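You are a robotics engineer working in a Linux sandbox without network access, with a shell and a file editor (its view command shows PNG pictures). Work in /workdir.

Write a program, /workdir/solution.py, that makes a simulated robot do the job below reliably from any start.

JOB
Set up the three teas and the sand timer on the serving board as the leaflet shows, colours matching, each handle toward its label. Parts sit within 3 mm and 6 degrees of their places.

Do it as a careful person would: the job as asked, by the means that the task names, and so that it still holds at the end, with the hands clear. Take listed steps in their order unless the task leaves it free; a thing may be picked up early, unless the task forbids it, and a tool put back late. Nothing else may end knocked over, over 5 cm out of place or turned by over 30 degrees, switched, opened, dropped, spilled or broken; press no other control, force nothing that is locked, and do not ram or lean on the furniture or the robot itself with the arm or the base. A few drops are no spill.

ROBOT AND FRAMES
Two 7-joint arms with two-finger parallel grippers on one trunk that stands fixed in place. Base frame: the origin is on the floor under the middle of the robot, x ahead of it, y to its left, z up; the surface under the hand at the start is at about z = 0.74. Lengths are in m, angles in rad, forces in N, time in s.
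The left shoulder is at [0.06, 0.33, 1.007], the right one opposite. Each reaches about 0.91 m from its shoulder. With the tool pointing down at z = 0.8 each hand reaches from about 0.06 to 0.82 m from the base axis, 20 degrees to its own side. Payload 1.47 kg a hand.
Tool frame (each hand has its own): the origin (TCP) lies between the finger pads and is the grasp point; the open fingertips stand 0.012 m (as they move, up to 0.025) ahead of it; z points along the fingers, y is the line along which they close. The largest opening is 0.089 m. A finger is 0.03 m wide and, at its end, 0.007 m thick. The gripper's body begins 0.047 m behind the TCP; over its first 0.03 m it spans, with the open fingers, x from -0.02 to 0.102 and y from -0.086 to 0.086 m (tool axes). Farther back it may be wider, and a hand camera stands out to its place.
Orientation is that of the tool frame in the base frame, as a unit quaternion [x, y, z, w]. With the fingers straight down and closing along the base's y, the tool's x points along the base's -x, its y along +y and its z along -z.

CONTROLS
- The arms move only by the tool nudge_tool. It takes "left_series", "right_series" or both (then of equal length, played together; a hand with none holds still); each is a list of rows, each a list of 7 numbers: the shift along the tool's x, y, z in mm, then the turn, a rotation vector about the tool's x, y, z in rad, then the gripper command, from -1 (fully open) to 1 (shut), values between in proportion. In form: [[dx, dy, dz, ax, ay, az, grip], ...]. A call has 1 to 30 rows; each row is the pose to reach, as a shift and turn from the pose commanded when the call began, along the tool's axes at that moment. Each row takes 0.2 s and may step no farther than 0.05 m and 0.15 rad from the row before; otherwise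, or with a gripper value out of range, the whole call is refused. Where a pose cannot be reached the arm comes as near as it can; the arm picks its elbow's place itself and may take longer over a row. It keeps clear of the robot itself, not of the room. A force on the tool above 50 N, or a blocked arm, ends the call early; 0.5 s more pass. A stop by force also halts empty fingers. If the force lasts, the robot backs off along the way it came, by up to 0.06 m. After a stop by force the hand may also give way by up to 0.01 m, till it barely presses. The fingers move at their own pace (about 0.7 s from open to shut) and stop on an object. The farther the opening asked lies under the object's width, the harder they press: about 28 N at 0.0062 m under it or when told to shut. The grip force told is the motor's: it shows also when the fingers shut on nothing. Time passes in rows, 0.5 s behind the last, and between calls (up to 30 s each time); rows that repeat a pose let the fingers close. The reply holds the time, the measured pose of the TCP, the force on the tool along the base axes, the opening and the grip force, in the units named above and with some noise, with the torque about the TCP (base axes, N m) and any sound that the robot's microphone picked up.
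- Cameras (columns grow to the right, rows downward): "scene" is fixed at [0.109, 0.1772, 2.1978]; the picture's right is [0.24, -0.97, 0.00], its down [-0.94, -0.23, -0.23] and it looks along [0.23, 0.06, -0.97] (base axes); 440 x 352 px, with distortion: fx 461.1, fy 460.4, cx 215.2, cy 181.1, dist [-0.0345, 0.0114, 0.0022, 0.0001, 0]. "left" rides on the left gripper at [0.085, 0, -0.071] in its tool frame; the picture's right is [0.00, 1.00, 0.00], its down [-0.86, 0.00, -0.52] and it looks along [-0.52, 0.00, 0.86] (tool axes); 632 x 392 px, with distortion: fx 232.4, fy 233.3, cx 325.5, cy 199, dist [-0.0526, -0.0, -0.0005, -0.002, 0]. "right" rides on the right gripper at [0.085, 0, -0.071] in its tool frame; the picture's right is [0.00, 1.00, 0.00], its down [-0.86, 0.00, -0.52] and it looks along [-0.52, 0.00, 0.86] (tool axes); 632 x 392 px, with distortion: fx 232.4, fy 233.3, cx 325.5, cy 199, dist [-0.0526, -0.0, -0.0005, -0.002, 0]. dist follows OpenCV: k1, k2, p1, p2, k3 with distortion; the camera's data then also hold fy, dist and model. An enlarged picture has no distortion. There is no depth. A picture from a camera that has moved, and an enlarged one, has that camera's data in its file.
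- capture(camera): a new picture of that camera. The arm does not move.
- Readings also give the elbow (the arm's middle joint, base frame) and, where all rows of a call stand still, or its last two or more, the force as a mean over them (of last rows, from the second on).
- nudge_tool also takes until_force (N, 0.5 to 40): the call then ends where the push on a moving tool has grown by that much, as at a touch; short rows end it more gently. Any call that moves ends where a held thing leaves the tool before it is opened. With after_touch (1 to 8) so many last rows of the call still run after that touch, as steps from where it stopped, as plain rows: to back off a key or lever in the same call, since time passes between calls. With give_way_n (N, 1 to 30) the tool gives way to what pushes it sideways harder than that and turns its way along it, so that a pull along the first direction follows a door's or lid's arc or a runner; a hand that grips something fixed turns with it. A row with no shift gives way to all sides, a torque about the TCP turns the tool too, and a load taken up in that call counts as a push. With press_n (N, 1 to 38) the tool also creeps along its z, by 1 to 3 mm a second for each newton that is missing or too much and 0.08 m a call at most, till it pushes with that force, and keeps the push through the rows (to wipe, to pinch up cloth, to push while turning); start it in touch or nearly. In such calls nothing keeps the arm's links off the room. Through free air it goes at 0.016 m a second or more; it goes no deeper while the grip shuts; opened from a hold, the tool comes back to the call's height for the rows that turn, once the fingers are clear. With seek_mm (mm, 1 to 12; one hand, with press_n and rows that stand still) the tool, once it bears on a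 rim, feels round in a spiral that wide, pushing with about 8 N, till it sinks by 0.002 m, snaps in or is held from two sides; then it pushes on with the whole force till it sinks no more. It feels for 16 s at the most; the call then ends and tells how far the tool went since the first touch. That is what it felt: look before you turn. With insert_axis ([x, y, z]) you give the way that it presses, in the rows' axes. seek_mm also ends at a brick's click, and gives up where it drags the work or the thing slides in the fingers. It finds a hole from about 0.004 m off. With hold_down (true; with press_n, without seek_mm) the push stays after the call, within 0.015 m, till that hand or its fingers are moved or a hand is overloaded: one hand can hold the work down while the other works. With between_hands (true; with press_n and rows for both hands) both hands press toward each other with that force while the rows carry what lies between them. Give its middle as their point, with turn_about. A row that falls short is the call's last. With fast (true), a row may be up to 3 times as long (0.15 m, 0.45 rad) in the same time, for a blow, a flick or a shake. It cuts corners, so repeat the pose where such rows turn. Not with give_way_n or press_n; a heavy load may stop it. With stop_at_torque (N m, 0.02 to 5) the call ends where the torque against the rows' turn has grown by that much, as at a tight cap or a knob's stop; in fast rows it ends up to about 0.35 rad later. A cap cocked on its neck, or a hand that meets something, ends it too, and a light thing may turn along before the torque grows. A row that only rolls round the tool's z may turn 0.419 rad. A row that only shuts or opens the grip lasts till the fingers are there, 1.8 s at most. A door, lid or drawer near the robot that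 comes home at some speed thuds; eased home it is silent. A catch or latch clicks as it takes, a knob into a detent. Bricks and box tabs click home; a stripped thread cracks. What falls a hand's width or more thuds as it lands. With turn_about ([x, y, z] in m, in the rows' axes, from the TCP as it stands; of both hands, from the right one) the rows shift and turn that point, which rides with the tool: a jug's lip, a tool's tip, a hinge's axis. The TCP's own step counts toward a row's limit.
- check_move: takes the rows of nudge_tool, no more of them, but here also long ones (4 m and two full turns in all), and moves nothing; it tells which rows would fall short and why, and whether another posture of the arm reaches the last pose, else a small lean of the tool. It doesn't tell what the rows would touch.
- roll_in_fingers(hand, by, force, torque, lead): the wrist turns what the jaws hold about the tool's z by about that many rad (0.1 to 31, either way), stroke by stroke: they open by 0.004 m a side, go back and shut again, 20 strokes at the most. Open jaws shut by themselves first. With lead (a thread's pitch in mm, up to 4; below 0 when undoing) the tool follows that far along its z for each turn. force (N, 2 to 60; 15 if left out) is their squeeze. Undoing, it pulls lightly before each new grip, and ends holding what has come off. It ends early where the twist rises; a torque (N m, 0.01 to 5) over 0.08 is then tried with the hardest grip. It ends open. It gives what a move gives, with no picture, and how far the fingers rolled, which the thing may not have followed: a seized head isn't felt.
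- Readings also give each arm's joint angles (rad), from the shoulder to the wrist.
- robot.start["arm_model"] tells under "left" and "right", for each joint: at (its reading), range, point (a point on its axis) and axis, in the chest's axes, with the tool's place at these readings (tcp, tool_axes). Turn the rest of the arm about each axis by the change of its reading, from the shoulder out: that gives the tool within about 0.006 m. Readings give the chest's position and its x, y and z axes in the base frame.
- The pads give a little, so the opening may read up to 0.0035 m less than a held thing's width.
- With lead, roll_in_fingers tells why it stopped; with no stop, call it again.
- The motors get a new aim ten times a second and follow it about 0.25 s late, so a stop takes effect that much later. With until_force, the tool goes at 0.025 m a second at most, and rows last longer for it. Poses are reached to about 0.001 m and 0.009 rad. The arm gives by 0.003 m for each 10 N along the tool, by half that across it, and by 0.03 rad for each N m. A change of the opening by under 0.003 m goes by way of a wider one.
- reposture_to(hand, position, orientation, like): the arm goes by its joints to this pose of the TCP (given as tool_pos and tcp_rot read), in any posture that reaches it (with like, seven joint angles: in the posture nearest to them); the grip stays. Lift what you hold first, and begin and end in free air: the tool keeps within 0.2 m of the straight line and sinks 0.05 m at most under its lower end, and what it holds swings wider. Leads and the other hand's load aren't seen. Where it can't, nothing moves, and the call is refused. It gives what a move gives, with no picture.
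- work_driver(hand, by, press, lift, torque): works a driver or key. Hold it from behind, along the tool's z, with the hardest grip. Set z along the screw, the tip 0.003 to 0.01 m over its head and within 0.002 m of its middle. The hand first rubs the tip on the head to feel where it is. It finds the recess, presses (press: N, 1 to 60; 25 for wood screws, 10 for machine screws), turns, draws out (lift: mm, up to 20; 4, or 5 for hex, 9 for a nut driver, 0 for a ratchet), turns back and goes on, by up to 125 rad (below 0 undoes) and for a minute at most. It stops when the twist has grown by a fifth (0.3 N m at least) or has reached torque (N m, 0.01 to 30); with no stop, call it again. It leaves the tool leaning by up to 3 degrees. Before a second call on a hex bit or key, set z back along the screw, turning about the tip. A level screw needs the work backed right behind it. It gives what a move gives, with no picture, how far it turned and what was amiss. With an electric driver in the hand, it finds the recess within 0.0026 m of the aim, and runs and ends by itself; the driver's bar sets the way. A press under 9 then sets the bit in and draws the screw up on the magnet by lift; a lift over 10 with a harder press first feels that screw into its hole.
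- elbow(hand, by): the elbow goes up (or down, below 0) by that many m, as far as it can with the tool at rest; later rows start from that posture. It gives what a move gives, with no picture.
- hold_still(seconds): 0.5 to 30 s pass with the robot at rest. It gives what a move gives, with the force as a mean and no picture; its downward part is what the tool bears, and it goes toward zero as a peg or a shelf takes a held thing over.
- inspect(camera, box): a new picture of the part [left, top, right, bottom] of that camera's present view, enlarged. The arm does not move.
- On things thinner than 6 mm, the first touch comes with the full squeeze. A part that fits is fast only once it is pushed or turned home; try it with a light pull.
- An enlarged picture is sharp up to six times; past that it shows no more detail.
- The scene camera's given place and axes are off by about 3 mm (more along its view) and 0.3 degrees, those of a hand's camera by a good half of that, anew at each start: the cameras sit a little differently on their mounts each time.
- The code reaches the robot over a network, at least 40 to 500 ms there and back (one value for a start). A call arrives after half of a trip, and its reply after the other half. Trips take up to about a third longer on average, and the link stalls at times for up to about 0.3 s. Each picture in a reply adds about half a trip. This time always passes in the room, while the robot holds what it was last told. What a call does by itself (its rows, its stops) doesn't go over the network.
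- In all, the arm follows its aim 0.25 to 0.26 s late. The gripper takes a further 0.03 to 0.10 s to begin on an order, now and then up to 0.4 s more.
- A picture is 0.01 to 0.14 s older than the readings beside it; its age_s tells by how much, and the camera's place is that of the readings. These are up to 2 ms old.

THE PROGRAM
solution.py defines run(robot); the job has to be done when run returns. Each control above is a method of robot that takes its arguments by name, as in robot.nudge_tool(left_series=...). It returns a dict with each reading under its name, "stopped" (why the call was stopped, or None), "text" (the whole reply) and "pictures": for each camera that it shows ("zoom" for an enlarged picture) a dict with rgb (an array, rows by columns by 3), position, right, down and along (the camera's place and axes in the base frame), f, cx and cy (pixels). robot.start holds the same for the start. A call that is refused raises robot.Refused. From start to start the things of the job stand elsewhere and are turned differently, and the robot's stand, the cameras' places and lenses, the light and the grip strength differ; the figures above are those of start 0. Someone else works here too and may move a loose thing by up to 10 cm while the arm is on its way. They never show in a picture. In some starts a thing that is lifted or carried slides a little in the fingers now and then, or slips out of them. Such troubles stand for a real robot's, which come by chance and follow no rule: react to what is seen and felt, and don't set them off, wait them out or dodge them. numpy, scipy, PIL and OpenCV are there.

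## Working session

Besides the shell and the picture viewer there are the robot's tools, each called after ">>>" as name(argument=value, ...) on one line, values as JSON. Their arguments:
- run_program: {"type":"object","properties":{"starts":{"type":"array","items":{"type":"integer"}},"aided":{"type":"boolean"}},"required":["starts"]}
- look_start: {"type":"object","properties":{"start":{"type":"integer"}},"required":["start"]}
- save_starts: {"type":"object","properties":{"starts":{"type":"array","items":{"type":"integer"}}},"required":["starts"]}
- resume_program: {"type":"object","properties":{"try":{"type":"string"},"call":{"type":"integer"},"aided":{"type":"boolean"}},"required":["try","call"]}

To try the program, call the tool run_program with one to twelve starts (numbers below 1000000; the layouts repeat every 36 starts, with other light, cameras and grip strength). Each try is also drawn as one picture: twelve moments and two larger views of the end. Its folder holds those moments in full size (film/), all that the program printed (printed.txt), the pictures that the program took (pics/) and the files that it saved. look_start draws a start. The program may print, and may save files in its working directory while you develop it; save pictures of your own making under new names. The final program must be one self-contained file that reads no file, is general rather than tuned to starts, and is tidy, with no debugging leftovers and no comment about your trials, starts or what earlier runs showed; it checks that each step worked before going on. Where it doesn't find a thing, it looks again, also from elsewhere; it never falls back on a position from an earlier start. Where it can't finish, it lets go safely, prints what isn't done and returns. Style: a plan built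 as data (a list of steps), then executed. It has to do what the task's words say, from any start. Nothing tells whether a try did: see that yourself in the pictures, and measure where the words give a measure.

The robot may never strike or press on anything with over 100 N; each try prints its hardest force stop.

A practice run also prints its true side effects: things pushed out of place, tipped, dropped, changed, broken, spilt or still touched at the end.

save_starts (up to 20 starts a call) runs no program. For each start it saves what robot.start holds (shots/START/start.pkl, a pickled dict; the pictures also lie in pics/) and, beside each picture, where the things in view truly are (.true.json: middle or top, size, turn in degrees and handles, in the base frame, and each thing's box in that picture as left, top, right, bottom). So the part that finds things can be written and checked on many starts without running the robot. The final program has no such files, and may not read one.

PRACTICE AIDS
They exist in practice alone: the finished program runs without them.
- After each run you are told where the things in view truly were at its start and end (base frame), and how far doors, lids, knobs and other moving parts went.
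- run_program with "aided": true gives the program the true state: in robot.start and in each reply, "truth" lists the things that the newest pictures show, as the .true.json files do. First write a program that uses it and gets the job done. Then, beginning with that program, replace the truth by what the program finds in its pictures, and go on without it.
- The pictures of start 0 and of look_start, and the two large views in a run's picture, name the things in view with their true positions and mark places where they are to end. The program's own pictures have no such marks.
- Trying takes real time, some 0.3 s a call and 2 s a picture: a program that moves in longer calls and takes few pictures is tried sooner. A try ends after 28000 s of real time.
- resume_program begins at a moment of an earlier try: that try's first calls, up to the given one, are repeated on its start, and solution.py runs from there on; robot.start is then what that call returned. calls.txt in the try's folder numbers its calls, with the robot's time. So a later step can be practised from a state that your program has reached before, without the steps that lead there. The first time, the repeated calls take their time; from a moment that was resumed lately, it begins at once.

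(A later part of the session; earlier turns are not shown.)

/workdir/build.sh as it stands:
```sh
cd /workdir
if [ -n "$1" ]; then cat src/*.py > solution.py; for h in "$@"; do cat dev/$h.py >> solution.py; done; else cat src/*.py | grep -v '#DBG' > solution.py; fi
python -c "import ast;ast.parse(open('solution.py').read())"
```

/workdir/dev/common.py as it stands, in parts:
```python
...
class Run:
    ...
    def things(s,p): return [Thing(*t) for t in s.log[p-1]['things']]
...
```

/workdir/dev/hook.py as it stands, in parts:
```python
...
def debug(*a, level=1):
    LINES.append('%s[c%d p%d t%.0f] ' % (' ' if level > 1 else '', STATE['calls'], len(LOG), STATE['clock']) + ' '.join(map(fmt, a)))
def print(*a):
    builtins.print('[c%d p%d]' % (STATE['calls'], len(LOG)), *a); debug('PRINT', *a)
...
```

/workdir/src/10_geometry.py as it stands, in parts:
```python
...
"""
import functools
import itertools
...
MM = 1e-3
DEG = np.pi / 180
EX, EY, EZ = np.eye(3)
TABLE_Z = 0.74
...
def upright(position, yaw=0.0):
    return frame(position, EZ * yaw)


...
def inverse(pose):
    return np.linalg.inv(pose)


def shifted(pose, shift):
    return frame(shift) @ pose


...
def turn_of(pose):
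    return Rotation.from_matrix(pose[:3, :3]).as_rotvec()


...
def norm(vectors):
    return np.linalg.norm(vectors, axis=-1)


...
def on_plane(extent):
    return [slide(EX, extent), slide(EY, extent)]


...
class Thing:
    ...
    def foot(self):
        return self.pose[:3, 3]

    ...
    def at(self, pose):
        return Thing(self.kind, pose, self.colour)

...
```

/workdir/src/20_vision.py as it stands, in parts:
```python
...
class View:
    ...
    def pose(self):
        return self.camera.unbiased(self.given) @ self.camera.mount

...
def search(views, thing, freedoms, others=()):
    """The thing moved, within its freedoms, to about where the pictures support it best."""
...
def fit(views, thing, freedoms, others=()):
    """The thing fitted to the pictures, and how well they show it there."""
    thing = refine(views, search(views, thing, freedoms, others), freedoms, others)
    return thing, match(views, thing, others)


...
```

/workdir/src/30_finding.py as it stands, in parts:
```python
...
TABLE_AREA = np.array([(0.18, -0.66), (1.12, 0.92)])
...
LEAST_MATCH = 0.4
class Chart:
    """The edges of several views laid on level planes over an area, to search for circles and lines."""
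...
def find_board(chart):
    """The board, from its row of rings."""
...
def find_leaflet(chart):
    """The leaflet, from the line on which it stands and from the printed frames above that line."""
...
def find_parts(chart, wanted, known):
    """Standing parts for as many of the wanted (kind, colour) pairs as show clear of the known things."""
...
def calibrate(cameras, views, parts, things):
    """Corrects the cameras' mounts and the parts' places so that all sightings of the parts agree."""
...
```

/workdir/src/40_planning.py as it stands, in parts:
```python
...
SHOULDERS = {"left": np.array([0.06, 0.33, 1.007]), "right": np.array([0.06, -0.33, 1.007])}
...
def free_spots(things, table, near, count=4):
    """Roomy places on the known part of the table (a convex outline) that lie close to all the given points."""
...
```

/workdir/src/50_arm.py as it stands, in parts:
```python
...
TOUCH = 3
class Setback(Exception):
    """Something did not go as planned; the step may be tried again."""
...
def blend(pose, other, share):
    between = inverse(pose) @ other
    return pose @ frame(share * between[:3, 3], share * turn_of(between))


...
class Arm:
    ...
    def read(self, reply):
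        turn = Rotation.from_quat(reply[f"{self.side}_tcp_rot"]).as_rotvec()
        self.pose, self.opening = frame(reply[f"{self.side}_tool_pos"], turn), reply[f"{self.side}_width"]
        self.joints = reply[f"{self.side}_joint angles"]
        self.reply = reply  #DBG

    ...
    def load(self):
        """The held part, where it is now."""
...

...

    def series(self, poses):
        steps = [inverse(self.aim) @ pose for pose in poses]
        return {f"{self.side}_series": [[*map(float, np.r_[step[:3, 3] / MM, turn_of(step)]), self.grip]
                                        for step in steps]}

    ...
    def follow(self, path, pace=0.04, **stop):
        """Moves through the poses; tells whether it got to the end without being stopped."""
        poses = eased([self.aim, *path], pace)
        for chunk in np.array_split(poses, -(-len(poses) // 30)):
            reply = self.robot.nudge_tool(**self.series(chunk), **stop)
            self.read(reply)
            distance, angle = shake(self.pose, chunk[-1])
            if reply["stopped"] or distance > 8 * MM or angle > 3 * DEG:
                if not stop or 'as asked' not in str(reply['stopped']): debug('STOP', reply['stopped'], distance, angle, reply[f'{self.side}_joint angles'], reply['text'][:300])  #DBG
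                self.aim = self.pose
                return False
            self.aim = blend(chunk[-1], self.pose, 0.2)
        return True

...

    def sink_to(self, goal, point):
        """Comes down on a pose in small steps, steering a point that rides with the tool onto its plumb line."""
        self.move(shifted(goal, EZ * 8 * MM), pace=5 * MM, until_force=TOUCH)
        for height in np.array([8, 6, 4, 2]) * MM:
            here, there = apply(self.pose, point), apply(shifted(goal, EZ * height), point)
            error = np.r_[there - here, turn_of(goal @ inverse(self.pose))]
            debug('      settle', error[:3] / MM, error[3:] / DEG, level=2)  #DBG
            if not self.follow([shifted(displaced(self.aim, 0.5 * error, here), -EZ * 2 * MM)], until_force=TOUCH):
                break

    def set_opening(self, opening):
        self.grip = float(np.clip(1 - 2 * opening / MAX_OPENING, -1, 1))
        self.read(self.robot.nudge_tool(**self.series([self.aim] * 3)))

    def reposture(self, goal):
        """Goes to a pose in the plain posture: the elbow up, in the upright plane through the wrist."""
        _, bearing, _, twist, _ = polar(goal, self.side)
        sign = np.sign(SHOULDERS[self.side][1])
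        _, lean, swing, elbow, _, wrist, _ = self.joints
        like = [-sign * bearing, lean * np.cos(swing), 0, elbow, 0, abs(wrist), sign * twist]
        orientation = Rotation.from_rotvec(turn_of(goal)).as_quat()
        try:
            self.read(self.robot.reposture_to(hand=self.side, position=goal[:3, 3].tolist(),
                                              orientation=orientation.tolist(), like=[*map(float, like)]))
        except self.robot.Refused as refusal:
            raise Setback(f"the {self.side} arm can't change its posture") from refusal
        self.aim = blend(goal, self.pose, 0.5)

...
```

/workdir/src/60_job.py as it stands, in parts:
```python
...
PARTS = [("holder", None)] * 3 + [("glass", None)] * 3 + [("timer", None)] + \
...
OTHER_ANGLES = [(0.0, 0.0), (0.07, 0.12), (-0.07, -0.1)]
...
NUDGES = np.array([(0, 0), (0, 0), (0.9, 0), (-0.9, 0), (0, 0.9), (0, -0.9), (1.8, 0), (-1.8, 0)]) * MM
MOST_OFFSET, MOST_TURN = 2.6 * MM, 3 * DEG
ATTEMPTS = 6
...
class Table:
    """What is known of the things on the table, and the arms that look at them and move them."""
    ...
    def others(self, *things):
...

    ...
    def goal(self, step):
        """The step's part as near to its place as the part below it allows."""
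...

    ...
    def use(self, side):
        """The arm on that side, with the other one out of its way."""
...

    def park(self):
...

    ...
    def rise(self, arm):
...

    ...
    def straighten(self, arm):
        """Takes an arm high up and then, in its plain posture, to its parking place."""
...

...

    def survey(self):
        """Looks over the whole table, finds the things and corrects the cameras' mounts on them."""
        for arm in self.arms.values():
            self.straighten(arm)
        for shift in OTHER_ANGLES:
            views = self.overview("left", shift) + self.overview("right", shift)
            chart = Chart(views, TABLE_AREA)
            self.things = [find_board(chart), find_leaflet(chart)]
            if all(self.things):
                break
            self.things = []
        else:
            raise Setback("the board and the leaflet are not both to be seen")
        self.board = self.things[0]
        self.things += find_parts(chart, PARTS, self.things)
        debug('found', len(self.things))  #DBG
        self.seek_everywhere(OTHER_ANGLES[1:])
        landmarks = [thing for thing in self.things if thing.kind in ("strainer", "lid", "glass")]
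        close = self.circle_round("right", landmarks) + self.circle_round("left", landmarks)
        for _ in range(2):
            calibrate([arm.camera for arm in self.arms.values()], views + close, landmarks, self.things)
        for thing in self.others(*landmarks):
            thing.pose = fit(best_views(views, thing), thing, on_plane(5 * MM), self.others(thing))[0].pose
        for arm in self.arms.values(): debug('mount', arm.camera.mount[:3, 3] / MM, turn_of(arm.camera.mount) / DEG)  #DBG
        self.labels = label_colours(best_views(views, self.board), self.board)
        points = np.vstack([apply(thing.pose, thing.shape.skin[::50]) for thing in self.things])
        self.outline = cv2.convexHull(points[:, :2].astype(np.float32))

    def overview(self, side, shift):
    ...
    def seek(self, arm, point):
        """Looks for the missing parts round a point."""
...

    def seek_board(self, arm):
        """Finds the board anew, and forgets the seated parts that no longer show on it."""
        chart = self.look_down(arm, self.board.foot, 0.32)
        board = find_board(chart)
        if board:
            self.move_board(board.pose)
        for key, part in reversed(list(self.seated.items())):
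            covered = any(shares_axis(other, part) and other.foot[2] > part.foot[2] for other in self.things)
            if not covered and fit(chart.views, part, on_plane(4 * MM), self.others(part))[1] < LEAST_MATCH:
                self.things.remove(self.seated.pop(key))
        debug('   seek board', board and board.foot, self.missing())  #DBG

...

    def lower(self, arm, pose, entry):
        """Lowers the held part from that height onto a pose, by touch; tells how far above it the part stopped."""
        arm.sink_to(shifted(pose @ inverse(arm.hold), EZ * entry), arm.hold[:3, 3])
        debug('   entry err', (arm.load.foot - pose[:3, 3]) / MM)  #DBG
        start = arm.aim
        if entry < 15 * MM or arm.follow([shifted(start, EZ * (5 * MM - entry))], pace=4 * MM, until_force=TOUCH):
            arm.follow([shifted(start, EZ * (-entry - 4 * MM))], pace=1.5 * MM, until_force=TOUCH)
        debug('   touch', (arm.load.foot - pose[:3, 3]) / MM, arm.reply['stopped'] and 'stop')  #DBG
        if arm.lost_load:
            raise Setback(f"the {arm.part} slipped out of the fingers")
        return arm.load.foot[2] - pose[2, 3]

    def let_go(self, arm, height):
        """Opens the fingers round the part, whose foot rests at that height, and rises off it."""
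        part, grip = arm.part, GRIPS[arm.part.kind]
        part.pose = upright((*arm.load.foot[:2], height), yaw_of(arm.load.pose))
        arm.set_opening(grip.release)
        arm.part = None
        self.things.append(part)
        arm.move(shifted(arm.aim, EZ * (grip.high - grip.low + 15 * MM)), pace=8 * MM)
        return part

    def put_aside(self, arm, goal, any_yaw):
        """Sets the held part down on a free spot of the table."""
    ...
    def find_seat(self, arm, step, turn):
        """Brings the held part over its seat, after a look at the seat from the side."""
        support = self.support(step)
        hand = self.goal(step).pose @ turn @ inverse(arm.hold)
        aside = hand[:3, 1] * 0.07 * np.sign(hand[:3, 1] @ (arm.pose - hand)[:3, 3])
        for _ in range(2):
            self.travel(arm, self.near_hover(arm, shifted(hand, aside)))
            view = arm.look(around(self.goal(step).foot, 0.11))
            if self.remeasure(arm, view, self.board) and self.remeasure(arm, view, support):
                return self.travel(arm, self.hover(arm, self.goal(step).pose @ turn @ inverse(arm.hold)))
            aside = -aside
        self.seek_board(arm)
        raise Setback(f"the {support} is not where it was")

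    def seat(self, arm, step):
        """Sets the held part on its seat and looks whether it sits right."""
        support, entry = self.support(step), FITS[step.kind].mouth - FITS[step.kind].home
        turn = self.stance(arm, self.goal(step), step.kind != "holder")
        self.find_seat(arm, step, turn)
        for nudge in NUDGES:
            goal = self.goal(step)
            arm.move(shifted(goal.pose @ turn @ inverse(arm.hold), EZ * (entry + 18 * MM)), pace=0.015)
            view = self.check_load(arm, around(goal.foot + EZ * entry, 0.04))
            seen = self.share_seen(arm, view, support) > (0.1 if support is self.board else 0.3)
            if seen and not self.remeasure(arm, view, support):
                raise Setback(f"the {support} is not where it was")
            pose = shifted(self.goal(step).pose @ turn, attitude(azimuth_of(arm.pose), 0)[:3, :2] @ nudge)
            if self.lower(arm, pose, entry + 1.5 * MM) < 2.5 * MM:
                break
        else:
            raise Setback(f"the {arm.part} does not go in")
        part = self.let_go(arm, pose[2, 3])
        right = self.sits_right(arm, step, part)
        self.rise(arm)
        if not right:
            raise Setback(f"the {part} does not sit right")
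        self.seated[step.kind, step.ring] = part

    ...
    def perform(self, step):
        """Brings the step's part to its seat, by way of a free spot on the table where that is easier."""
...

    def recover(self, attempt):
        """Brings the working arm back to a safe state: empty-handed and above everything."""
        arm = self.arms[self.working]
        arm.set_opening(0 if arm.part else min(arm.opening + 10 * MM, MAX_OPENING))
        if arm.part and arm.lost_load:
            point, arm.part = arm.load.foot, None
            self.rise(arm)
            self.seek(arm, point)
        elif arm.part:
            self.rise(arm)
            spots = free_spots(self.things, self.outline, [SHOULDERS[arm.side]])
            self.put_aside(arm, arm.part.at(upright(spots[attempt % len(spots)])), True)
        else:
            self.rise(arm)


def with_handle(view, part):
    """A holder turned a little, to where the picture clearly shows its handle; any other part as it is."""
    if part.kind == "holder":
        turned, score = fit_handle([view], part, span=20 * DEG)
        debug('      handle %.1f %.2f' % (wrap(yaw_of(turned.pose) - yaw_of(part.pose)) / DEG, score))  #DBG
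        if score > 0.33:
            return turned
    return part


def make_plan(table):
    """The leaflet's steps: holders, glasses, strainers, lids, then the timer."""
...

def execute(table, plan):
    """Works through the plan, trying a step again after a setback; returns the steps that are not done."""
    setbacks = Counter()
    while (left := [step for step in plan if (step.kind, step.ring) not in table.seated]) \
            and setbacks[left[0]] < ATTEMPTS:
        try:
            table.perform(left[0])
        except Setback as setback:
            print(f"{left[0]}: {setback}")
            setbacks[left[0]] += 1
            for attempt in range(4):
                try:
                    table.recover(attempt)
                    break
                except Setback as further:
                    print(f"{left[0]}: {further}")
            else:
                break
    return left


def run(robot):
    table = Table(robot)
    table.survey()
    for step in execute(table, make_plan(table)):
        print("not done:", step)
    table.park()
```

```bash
cd /workdir; python - <<'E'
p='src/60_job.py'; s=open(p).read()
s=s.replace('''        for _ in range(2):
            calibrate([arm.camera for arm in self.arms.values()], views + close, landmarks, self.things)
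''','''        calibrate([arm.camera for arm in self.arms.values()], views + close, landmarks, self.things)
''')
open(p,'w').write(s)
E
cat > dev/summ.py <<'E'
import sys,re,glob
import numpy as np
def vec(l,after):
    m=re.search(re.escape(after)+r'\s*\[([^\]]*)\]',l); return np.array(m.group(1).split(),float)
def f(v): return '('+' '.join('%.1f'%x for x in v)+')'
for d in sorted(sum([glob.glob(f'/workdir/runs/{a}*') for a in sys.argv[1:] if not a.startswith('-')],[])):
    print('==',d.split('/')[-1]); cur=None; flag=False; rows=[]
    def flush():
        global cur,flag
        if cur and (flag or '-a' in sys.argv): print(cur)
        cur=None; flag=False
    for l in open(d+'/debug.txt'):
        if l.startswith(' ') or not l.startswith('['): 
            if not l.startswith(' ') or 'File' in l: print(l.rstrip()[:160])
            continue
        tag,b=l.rstrip().split('] ',1); b=b.strip(); tag=tag[1:]
        if ' cost ' in b: flush(); cur=tag.rsplit(' ',1)[0]+' '+re.sub(r' \[.*','',b).replace(' on ring ',' ').replace('cost ','c').replace('tilt ','t'); flag=b.startswith('relay') and '-r' in sys.argv
        elif cur is None and b.startswith(('mount','found 15')): pass
        elif b.startswith('in hand'):
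            v=vec(b,b.split('[')[0]); p,sc=map(float,b.split('pitch')[1].split()); cur+=' H%s p%.0f s%.2f'%(f(v),p,sc); flag|=np.linalg.norm(v)>1.6 or abs(p)>1.5 or sc<.42
        elif b.startswith('truth in hand'):
            v=vec(b,'est-true')
            if np.linalg.norm(v)>1.5 or 'tilt 0' not in b or ('yaw' in b and abs(float(b.split('yaw')[1]))>1.5): cur+=' !T%s %s'%(f(v),b.split('] ')[-1].strip()); flag=True
        elif b.startswith('truth'):
            v=vec(b,'est-true')
            if np.linalg.norm(v[:2])>1.2 or ('yaw' in b and abs(float(b.split('yaw')[1]))>1.5): cur+=' !%s%s %s'%(b.split()[1],f(v),b.split('] ')[-1].strip()); flag=True
        elif b.startswith('entry'): v=vec(b,'err'); cur+=' E'+f(v[:2]); flag|=np.linalg.norm(v[:2])>1.5
        elif b.startswith('touch'): v=vec(b,'touch'); cur+=' T'+f(v)+('' if 'stop' in b else 'NOSTOP'); flag|=abs(v[2])>1.5 or 'stop' not in b
        elif b.startswith('seated'): v=vec(b,'ring'); t=float(b.split('turn')[1]); cur+=' S'+f(v[:2])+(' %.1fdeg'%t if t else '')+(' UNSEEN' if 'False' in b else ''); flag|=np.linalg.norm(v)>1.7 or t>2
        elif b.startswith('handle'):
            a,sc=map(float,b.split()[1:])
            if abs(a)>2 or sc<.33: cur+=' h%.0f/%.2f'%(a,sc); flag|=abs(a)>2
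        elif b.startswith('gripped'): pass
        elif cur is None: print(tag,b[:200])
        else: cur+='\n     '+tag+' '+b[:230]+'\n    '; flag|=not b.startswith('cpu')
    flush()
E
python dev/summ.py 015_start33 015_start4 015_start9 -a; grep settle runs/015_start9/debug.txt | head -24
```

```text
== 015_start33
c92 p16 relay holder 1 right c2.5 t30 H(0.2 0.1 0.2) p-0 s0.65 h18/0.14 H(0.1 0.0 -0.1) p-0 s0.69 E(0.9 1.0) T(0.4 1.2 0.1)
c130 p21 holder 1 left c0.0 t5 H(-0.1 0.2 0.0) p-0 s0.72 H(0.0 0.1 0.0) p-0 s0.61 E(-0.1 0.2) T(0.7 0.3 0.2) S(0.8 0.3) 0.4deg
c170 p27 relay holder 2 left c2.8 t30
     c174 p28 t304 holder moved [-0.55  0.3 ] score 0.46 share 1.00
    
     c176 p29 t306 holder moved [0.41 0.06] score 0.45 share 1.00
     H(-0.3 0.2 0.1) p-0 s0.56 H(-0.1 -0.1 0.1) p-0 s0.56 E(-0.2 0.3) T(-0.6 0.7 0.2)
c201 p32 holder 2 left c0.4 t5 H(0.1 0.1 0.1) p0 s0.67 H(-0.0 0.1 -0.0) p-0 s0.58 E(-0.7 0.1) T(-0.1 0.3 0.2) S(0.3 0.3) 0.4deg
c236 p38 holder 3 left c0.4 t5 H(0.1 -0.1 0.1) p0 s0.75 H(-0.0 0.0 0.0) p-0 s0.61 E(0.1 0.3) T(0.5 -0.7 0.3) S(0.4 -0.8)
c270 p44 glass 1 left c0.0 t5 H(0.2 0.3 0.0) p0 s0.81 H(0.0 0.0 0.1) p-0 s0.68 E(0.5 -0.1) T(0.9 0.2 0.0) S(0.7 0.3)
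c298 p50 glass 2 left c0.0 t5 H(-0.1 0.1 0.1) p-0 s0.77 H(0.1 0.0 -0.1) p0 s0.69 E(0.1 -0.2) T(-0.2 0.0 0.1) S(-0.2 -0.0)
c328 p56 glass 3 left c0.1 t10 H(0.3 -0.0 0.3) p0 s0.75 H(-0.0 -0.0 -0.0) p0 s0.70 E(-0.3 0.7) T(0.8 0.2 0.1) S(-0.1 0.1)
c358 p62 black strainer 1 left c1.7 t35 H(0.2 -0.1 0.0) p-0 s0.56 !T(-0.5 0.3 0.2) tilt 1 H(0.1 0.0 0.0) p0 s0.49 E(-0.5 0.6) T(-0.0 0.1 0.0) S(1.0 0.4)
c388 p68 green strainer 2 left c14.8 t50 H(0.2 0.1 -0.3) p0 s0.75 H(0.1 0.0 -0.1) p-0 s0.72 E(0.6 0.3) T(0.4 0.9 -0.3) S(1.1 -0.0)
c418 p74 pink strainer 3 left c0.1 t5 H(0.0 0.0 0.0) p-0 s0.68 H(0.2 0.0 0.0) p0 s0.64 E(0.8 -0.3) T(1.2 -0.8 -0.0) S(2.3 -1.0)
c449 p80 black lid 1 left c0.0 t5 H(0.1 0.1 -0.0) p-0 s0.62 H(0.0 0.0 -0.1) p-0 s0.65 E(0.1 0.2) T(0.2 -0.1 -0.4) S(0.5 -0.3)
c480 p86 green lid 2 left c0.0 t5 H(0.0 -0.1 -0.2) p-0 s0.63 H(0.0 0.0 -0.1) p-0 s0.59 E(0.8 0.5) T(0.9 0.3 -0.7) S(0.1 1.2)
c507 p92 pink lid 3 left c0.0 t5 H(0.3 -0.0 -0.1) p-0 s0.63 H(0.1 -0.0 -0.0) p0 s0.58 E(1.0 0.6) T(0.2 -1.2 -0.3) S(1.9 -1.9)
     c534 p98 t810 PRINT pink lid on ring 3: the pink lid does not sit right
    
c536 p98 pink lid 3 left c0.0 t5 H(0.0 0.0 -0.2) p-0 s0.58 H(0.0 0.0 -0.0) p-0 s0.55 E(-0.5 -0.4) T(-0.9 -0.1 -0.1) S(0.3 -0.3)
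c563 p104 timer 4 left c0.5 t15 H(0.1 -0.0 0.2) p-0 s0.74 H(0.1 0.0 0.1) p0 s0.58 E(1.2 -0.5) T(0.7 -0.3 -0.0) S(0.1 -0.4)
     c599 p110 t890 cpu 134.902516752
    
== 015_start4
c94 p16 holder 1 left c0.9 t25
     c101 p17 t168 holder moved [0.1  1.02] score 0.49 share 1.00
     H(0.0 0.0 0.4) p-0 s0.60 H(0.2 -0.1 0.1) p-0 s0.59 E(1.2 0.7) T(0.9 0.5 0.3) S(0.6 0.8) 0.3deg
c130 p22 holder 2 left c0.4 t0 H(-0.0 -0.0 0.4) p-0 s0.63 h0/0.21 H(0.0 0.1 -0.1) p0 s0.58 E(0.1 -0.3) T(0.0 0.4 0.5) S(-0.2 0.3) 0.2deg
c171 p28 holder 3 right c0.7 t20 H(-0.2 0.1 -0.3) p-0 s0.64 H(0.1 0.0 -0.1) p-0 s0.64 E(0.4 -0.5) T(-0.2 0.3 -0.0) S(-0.2 0.3) 0.6deg
c211 p34 glass 1 left c0.2 t15 H(0.1 -0.1 0.6) p-0 s0.77 H(0.1 0.0 0.1) p0 s0.68 E(0.2 0.7) T(0.9 0.2 0.6) S(0.3 0.6)
c247 p40 glass 2 left c0.0 t0 H(0.2 0.1 0.4) p0 s0.79 H(0.2 0.0 0.1) p-0 s0.70 E(0.1 -0.3) T(0.9 0.3 0.5) S(0.6 0.3)
c275 p46 glass 3 left c0.0 t5 H(0.1 -0.2 0.5) p-0 s0.77 H(0.2 0.0 0.0) p0 s0.69 E(1.1 0.5) T(0.2 -1.0 0.9) S(-0.7 -0.2)
c305 p52 black strainer 1 left c0.0 t0 H(0.1 0.0 0.3) p-0 s0.64 H(0.2 0.0 -0.0) p0 s0.57 E(-0.0 0.2) T(0.5 -0.2 0.2) S(0.2 -0.6)
c333 p58 green strainer 2 left c0.0 t0 H(0.1 -0.2 0.0) p-0 s0.78 H(-0.1 0.0 -0.1) p-0 s0.65 E(-0.9 1.0) T(-0.7 -0.1 0.3) S(0.4 -0.2)
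c362 p64 pink strainer 3 left c0.0 t0 H(0.1 -0.1 0.4) p-0 s0.71 H(0.1 0.0 0.0) p0 s0.65 E(0.3 0.9) T(0.1 1.0 0.4) S(-0.2 0.6)
c391 p70 black lid 1 left c0.0 t0 H(0.0 -0.1 0.1) p-0 s0.61 H(0.1 0.0 -0.1) p-0 s0.57 E(-0.0 -0.0) T(0.2 -0.2 -0.1) S(0.3 -0.9)
c418 p76 green lid 2 left c0.0 t5 H(-0.1 -0.1 0.3) p-0 s0.59 H(0.1 -0.0 0.0) p-0 s0.52 E(-0.3 -0.9) T(-0.1 0.1 -0.0) S(-0.4 -0.2)
c445 p82 pink lid 3 left c0.0 t0 H(0.4 -0.1 0.1) p-0 s0.59 H(0.2 0.1 0.1) p-0 s0.54 E(-0.2 0.2) T(0.2 -0.2 0.1) S(-0.2 0.3)
c472 p88 timer 4 left c0.0 t0 H(0.0 -0.8 0.1) p0 s0.55 !T(-0.5 -0.4 -0.0) tilt 1 H(0.1 0.3 0.2) p-0 s0.63 E(-0.5 0.4) T(0.2 -0.3 0.2) S(0.3 -0.1)
     c504 p94 t749 cpu 96.516318405
    
== 015_start9
c99 p16 holder 1 left c0.1 t0 H(-0.1 0.2 -0.0) p-0 s0.66 H(0.1 0.0 -0.0) p0 s0.63 E(0.0 0.5) T(0.2 0.3 0.2) S(0.4 0.6) 0.3deg
c140 p22 relay holder 2 left c4.9 t55 H(0.0 0.2 -0.1) p-0 s0.59 H(-0.0 0.0 -0.1) p-0 s0.69 E(-0.3 -0.2) T(0.1 -0.4 0.0)
c171 p27 holder 2 left c0.4 t0 H(0.1 0.3 0.0) p-0 s0.70 H(0.1 0.0 0.0) p-0 s0.59 E(0.6 -0.8) T(0.2 -0.5 -0.1) S(0.7 -0.2) 0.3deg
c208 p33 holder 3 left c0.9 t15
     c212 p34 t379 holder moved [-0.03  0.41] score 0.49 share 1.00
    
     c214 p35 t382 holder moved [-0.228 -0.845] score 0.49 share 1.00
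     H(-0.1 0.1 -0.2) p-0 s0.55 H(-0.1 -0.0 0.0) p-0 s0.50 E(0.1 -0.3) T(0.3 -0.9 0.1) S(0.1 -0.3) 0.1deg
c243 p39 glass 1 left c0.1 t10 H(0.1 0.2 -0.1) p-0 s0.80 H(0.2 -0.0 -0.0) p0 s0.70 E(-0.3 0.0) T(0.7 0.3 0.1) S(0.8 0.5)
c278 p45 glass 2 left c0.0 t0 H(-0.2 -0.0 0.1) p0 s0.77 H(0.1 0.0 -0.0) p0 s0.66 E(0.1 0.4) T(0.7 -0.2 0.1) S(0.9 -0.3)
c306 p51 glass 3 left c0.0 t0 H(-0.6 0.4 -0.0) p0 s0.83 H(0.1 0.0 0.0) p-0 s0.70 E(-0.3 0.5) T(0.5 -0.9 0.1) S(0.3 -0.9)
c338 p57 black strainer 1 left c0.0 t0 H(-0.6 0.1 0.2) p-0 s0.49 H(0.1 0.0 0.0) p-0 s0.58 !T(0.0 0.2 -0.1) tilt 1 E(-1.3 -0.5) T(-0.8 0.0 0.2) S(-0.6 0.4)
c366 p63 green strainer 2 left c0.1 t10 H(-0.2 0.1 -0.0) p-0 s0.75 H(-0.3 0.0 -0.2) p-0 s0.60 E(0.1 0.6) T(0.6 0.3 -0.3) S(0.3 0.3)
c394 p69 pink strainer 3 left c0.0 t0 H(0.5 -0.1 0.2) p-0 s0.66 !T(-0.1 -0.4 0.4) tilt 1 H(0.3 0.0 -0.0) p0 s0.61 !T(0.1 -0.6 -0.3) tilt 1 E(0.1 -0.1) T(0.8 -0.3 0.2) S(0.7 -1.2)
c425 p75 black lid 1 left c0.0 t0 H(-0.4 -0.0 -0.0) p-0 s0.62 H(0.1 0.0 -0.0) p-0 s0.61 E(-0.2 0.1) T(0.5 -0.5 -0.4) S(-0.3 -0.5)
c453 p81 green lid 2 left c0.0 t0 H(-0.2 0.0 -0.2) p-0 s0.67 H(0.1 0.0 -0.0) p-0 s0.56 E(-0.3 -0.5) T(-0.0 0.5 -0.3) S(1.1 -0.1) !seated(1.0 -0.7 0.5) tilt 0
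c481 p87 pink lid 3 left c0.0 t0 H(0.0 0.0 -0.1) p0 s0.59 H(0.1 0.0 0.1) p-0 s0.55 E(0.0 -0.2) T(0.7 1.0 -0.2) S(1.6 0.1)
c511 p93 timer 4 left c0.0 t0 H(0.2 -0.3 0.2) p-0 s0.56 H(0.1 0.1 0.0) p-0 s0.60 E(0.0 0.1) T(0.2 -0.3 0.3) S(-0.2 -0.2)
     c547 p99 t909 cpu 116.57596816
    
 [c131 p21 t224]       settle [ 0.24 -0.67  0.11] [-0.15 -0.01  0.05]
 [c132 p21 t225]       settle [-0.57  0.22 -0.19] [-0.16  0.1   0.05]
 [c133 p21 t226]       settle [-0.265  0.121 -0.893] [-0.16  0.1   0.05]
 [c134 p21 t227]       settle [0.43 0.62 0.51] [-0.16  0.1   0.05]
 [c163 p27 t301]       settle [-0.05  0.24 -0.22] [-0.07 -0.13  0.03]
 [c164 p27 t302]       settle [ 0.35 -0.36  0.08] [-0.07 -0.13  0.03]
 [c165 p27 t303]       settle [ 0.55 -0.36 -0.32] [-0.07 -0.13  0.03]
 [c166 p27 t304]       settle [ 0.25 -0.06 -0.22] [-0.07 -0.13  0.03]
 [c199 p32 t359]       settle [ 0.909 -0.33   0.682] [-0.15 -0.09 -0.09]
 [c200 p32 t360]       settle [-0.19 -0.03  0.38] [-0.15 -0.09 -0.09]
 [c201 p32 t361]       settle [-0.39 -0.33  0.18] [-0.15 -0.09 -0.09]
 [c202 p32 t362]       settle [ 0.774  0.378 -0.215] [ 0.3   0.06 -0.2 ]
 [c234 p38 t414]       settle [-1.56 -0.28 -0.03] [-0.09  0.04 -0.19]
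 [c235 p38 t415]       settle [ 0.54 -0.08  0.07] [-0.09  0.04 -0.19]
 [c236 p38 t416]       settle [ 0.741 -0.182  0.167] [-0.09  0.04 -0.19]
 [c237 p38 t417]       settle [ 0.342  0.017 -0.939] [ 0.02 -0.27  0.28]
 [c268 p44 t469]       settle [-0.28  0.63  0.  ] [-0.05 -0.11 -0.13]
 [c269 p44 t470]       settle [ 0.421 -0.171 -0.996] [-0.05 -0.11 -0.13]
 [c270 p44 t471]       settle [-0.03 -1.7   0.79] [-0.2   0.23  0.31]
 [c271 p44 t473]       settle [ 0.157  0.968 -0.204] [0.28 0.12 0.01]
 [c296 p50 t516]       settle [-0.09  1.49 -0.19] [-0.08  0.1  -0.25]
 [c297 p50 t517]       settle [0.41 0.29 0.11] [-0.08  0.1  -0.25]
 [c298 p50 t518]       settle [0.31 0.39 0.21] [-0.08  0.1   0.22]
 [c299 p50 t519]       settle [-0.09 -1.01  0.51] [-0.08  0.1   0.22]
```

```bash
cd /workdir; python - <<'E'
import re,glob,numpy as np
def vec(l,a): return np.array(re.search(re.escape(a)+r'\s*\[([^\]]*)\]',l).group(1).split(),float)
rows=[];cur=[]
for f in glob.glob('runs/015*/debug.txt'):
    for l in open(f):
        if 'settle' in l: cur.append(-vec(l,'settle')[:2])
        elif 'entry err' in l: cur.append(vec(l,'err')[:2])
        elif 'touch [' in l: cur.append(vec(l,'touch')[:2]); rows.append(cur); cur=[]
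A=np.array([r for r in rows if len(r)==6]); print(A.shape,len(rows)); print(np.sqrt((A**2).sum(2).mean(0)).round(2), A.mean(0).round(2).T)
for i in range(5): print(i, ((A[:,i]*A[:,i+1]).sum()/(A[:,i]**2).sum()).round(2))
E
sed -n 125,140p runs/015_start9/calls.txt | cut -c1-200
```

```text
(59, 6, 2) 59
[0.78 0.64 0.72 0.69 0.75 0.78] [[ 0.18  0.01 -0.15 -0.04  0.13  0.29]
 [-0.03 -0.07  0.06  0.06  0.06  0.  ]]
0 0.0
1 0.02
2 -0.07
3 -0.19
4 0.42
125 215.6 s nudge_tool
126 215.8 s inspect
127 216.6 s check_move
128 218.2 s nudge_tool
129 220.7 s nudge_tool
130 221.0 s inspect
131 223.6 s nudge_tool
132 224.7 s nudge_tool
133 225.9 s nudge_tool
134 227.0 s nudge_tool
135 228.2 s nudge_tool
136 231.1 s nudge_tool
137 232.6 s nudge_tool
138 235.4 s nudge_tool
139 235.6 s inspect
140 237.6 s nudge_tool
```

```bash
cd /workdir; python - <<'E'
p='src/50_arm.py'; s=open(p).read()
a=s.index('    def sink_to('); b=s.index('    def set_opening(')
s=s[:a]+s[b:]
s=s.replace('''    def series(self, poses):''','''    def command(self, control, **arguments):
        """Calls one of the robot's controls, and reads the arm's state from the reply."""
        try:
            reply = getattr(self.robot, control)(**arguments)
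        except self.robot.Refused as refusal:
            raise Setback(f"the {self.side} arm refuses: {refusal}") from refusal
        self.read(reply)
        return reply

    def series(self, poses):''')
s=s.replace('''            reply = self.robot.nudge_tool(**self.series(chunk), **stop)
            self.read(reply)
''','''            reply = self.command("nudge_tool", **self.series(chunk), **stop)
''')
s=s.replace('''        self.read(self.robot.nudge_tool(**self.series([self.aim] * 3)))''','''        self.command("nudge_tool", **self.series([self.aim] * 3))''')
a=s.index('        orientation = Rotation'); b=s.index('        self.aim = blend(goal, self.pose, 0.5)')
s=s[:a]+'''        self.command("reposture_to", hand=self.side, position=goal[:3, 3].tolist(), like=[*map(float, like)],
                     orientation=Rotation.from_rotvec(turn_of(goal)).as_quat().tolist())
'''+s[b:]
open(p,'w').write(s)

p='src/60_job.py'; s=open(p).read()
a=s.index('    def lower(self'); b=s.index('    def let_go(')
s=s[:a]+'''    def lower(self, arm, pose, entry):
        """Lowers the held part from that height onto a pose, by touch; tells how far above it the part stopped.

        A part that comes down off the middle is eased up and set down again.
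        """
        hand = pose @ inverse(arm.hold)
        free = arm.follow([shifted(hand, EZ * entry)], pace=5 * MM, until_force=TOUCH)
        debug('   entry err', (arm.load.foot - pose[:3, 3]) / MM)  #DBG
        for _ in range(4):
            if free and arm.follow([shifted(hand, EZ * 3 * MM)], pace=(1.5 * MM + entry / 20), until_force=TOUCH):
                arm.follow([shifted(hand, -EZ * 4 * MM)], pace=1.5 * MM, until_force=TOUCH)
            gap = arm.load.foot - pose[:3, 3]
            debug('   touch', gap / MM, arm.reply['stopped'] and 'stop')  #DBG
            if arm.lost_load:
                raise Setback(f"the {arm.part} slipped out of the fingers")
            if gap[2] > MOST_GAP or norm(gap[:2]) < 0.8 * MM:
                break
        return gap[2]

'''+s[b:]
s=s.replace("MOST_OFFSET, MOST_TURN = 2.6 * MM, 3 * DEG","MOST_OFFSET, MOST_GAP, MOST_TURN = 2.4 * MM, 2.5 * MM, 3 * DEG")
s=s.replace("if self.lower(arm, pose, entry + 1.5 * MM) < 2.5 * MM:","if self.lower(arm, pose, entry + 1.5 * MM) < MOST_GAP:")
a=s.index('    def recover(self'); b=s.index('def with_handle(')
s=s[:a]+'''    def free_hand(self, arm, attempt):
        """Leaves the arm empty-handed and above everything, with what it held standing on a free spot."""
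        arm.set_opening(0 if arm.part else arm.opening + 10 * MM)
        self.rise(arm)
        if arm.part and arm.lost_load:
            point, arm.part = arm.load.foot, None
            self.seek(arm, point)
        elif arm.part:
            spots = free_spots(self.things, self.outline, [SHOULDERS[arm.side]])
            self.put_aside(arm, arm.part.at(upright(spots[attempt % len(spots)])), True)

    def recover(self):
        """Frees the working arm and gives it its plain posture again; tells whether that went well."""
        arm = self.arms[self.working]
        for attempt in range(4):
            try:
                self.free_hand(arm, attempt)
                self.straighten(arm)
                return True
            except Setback as setback:
                print(setback)
        return False

    def withdraw(self):
        """Takes the working hand clear; what it still holds is first lowered straight down until it rests."""
        arm = self.arms[self.working]
        with contextlib.suppress(Setback):
            if arm.part:
                arm.follow([shifted(arm.aim, EZ * (TABLE_Z - 4 * MM - arm.load.foot[2]))], 4 * MM, until_force=TOUCH)
                self.let_go(arm, arm.load.foot[2])
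            self.rise(arm)
            self.park()


'''+s[b:]
a=s.index('def execute(')
s=s[:a]+'''def execute(table, plan):
    """Works through the plan, trying a step again after a setback; returns the steps that are not done."""
    setbacks = Counter()
    while (left := [step for step in plan if (step.kind, step.ring) not in table.seated]) \\
            and setbacks[left[0]] < ATTEMPTS:
        try:
            table.perform(left[0])
            if len(left) == 1:
                table.review_board(table.use("left"))
        except Setback as setback:
            print(f"{left[0]}: {setback}")
            setbacks[left[0]] += 1
            if not table.recover():
                break
    return left


def run(robot):
    table = Table(robot)
    for shift in OTHER_ANGLES:
        try:
            table.survey(shift)
            break
        except Setback as setback:
            print(f"survey: {setback}")
    else:
        return print("not done: all steps")
    for step in execute(table, make_plan(table)):
        print(f"not done: {step}")
    table.withdraw()
'''
a=s.index('    def survey(self'); b=s.index('        self.board = self.things[0]')
s=s[:a]+'''    def survey(self, shift):
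        """Looks over the whole table, finds the things and corrects the cameras' mounts on them."""
        for arm in self.arms.values():
            self.straighten(arm)
        views = self.overview("left", shift) + self.overview("right", shift)
        chart = Chart(views, TABLE_AREA)
        furniture = [find_board(chart), find_leaflet(chart)]
        if not all(furniture):
            raise Setback("the board and the leaflet are not both to be seen")
'''+s[b:]
s=s.replace('''        self.board = self.things[0]
        self.things += find_parts(chart, PARTS, self.things)
''','''        self.board, self.things = furniture[0], furniture + find_parts(chart, PARTS, furniture)
''')
s=s.replace('self.seek_board(arm)','self.review_board(arm)').replace('def seek_board(','def review_board(')
s=s.replace('''            if not covered and fit(chart.views, part, on_plane(4 * MM), self.others(part))[1] < LEAST_MATCH:
''','''            if not covered: debug('     final', part, *[f'{(f.foot - part.foot) / MM} {sc:.2f}' for f, sc in [fit(chart.views, part, on_plane(4 * MM), self.others(part))]])  #DBG
            if not covered and fit(chart.views, part, on_plane(4 * MM), self.others(part))[1] < LEAST_MATCH:
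''')
open(p,'w').write(s)
p='src/10_geometry.py'; s=open(p).read()
s=s.replace('import functools','import contextlib\nimport functools')
open(p,'w').write(s)
E
sh build.sh hook
```

```text
(no output)
```

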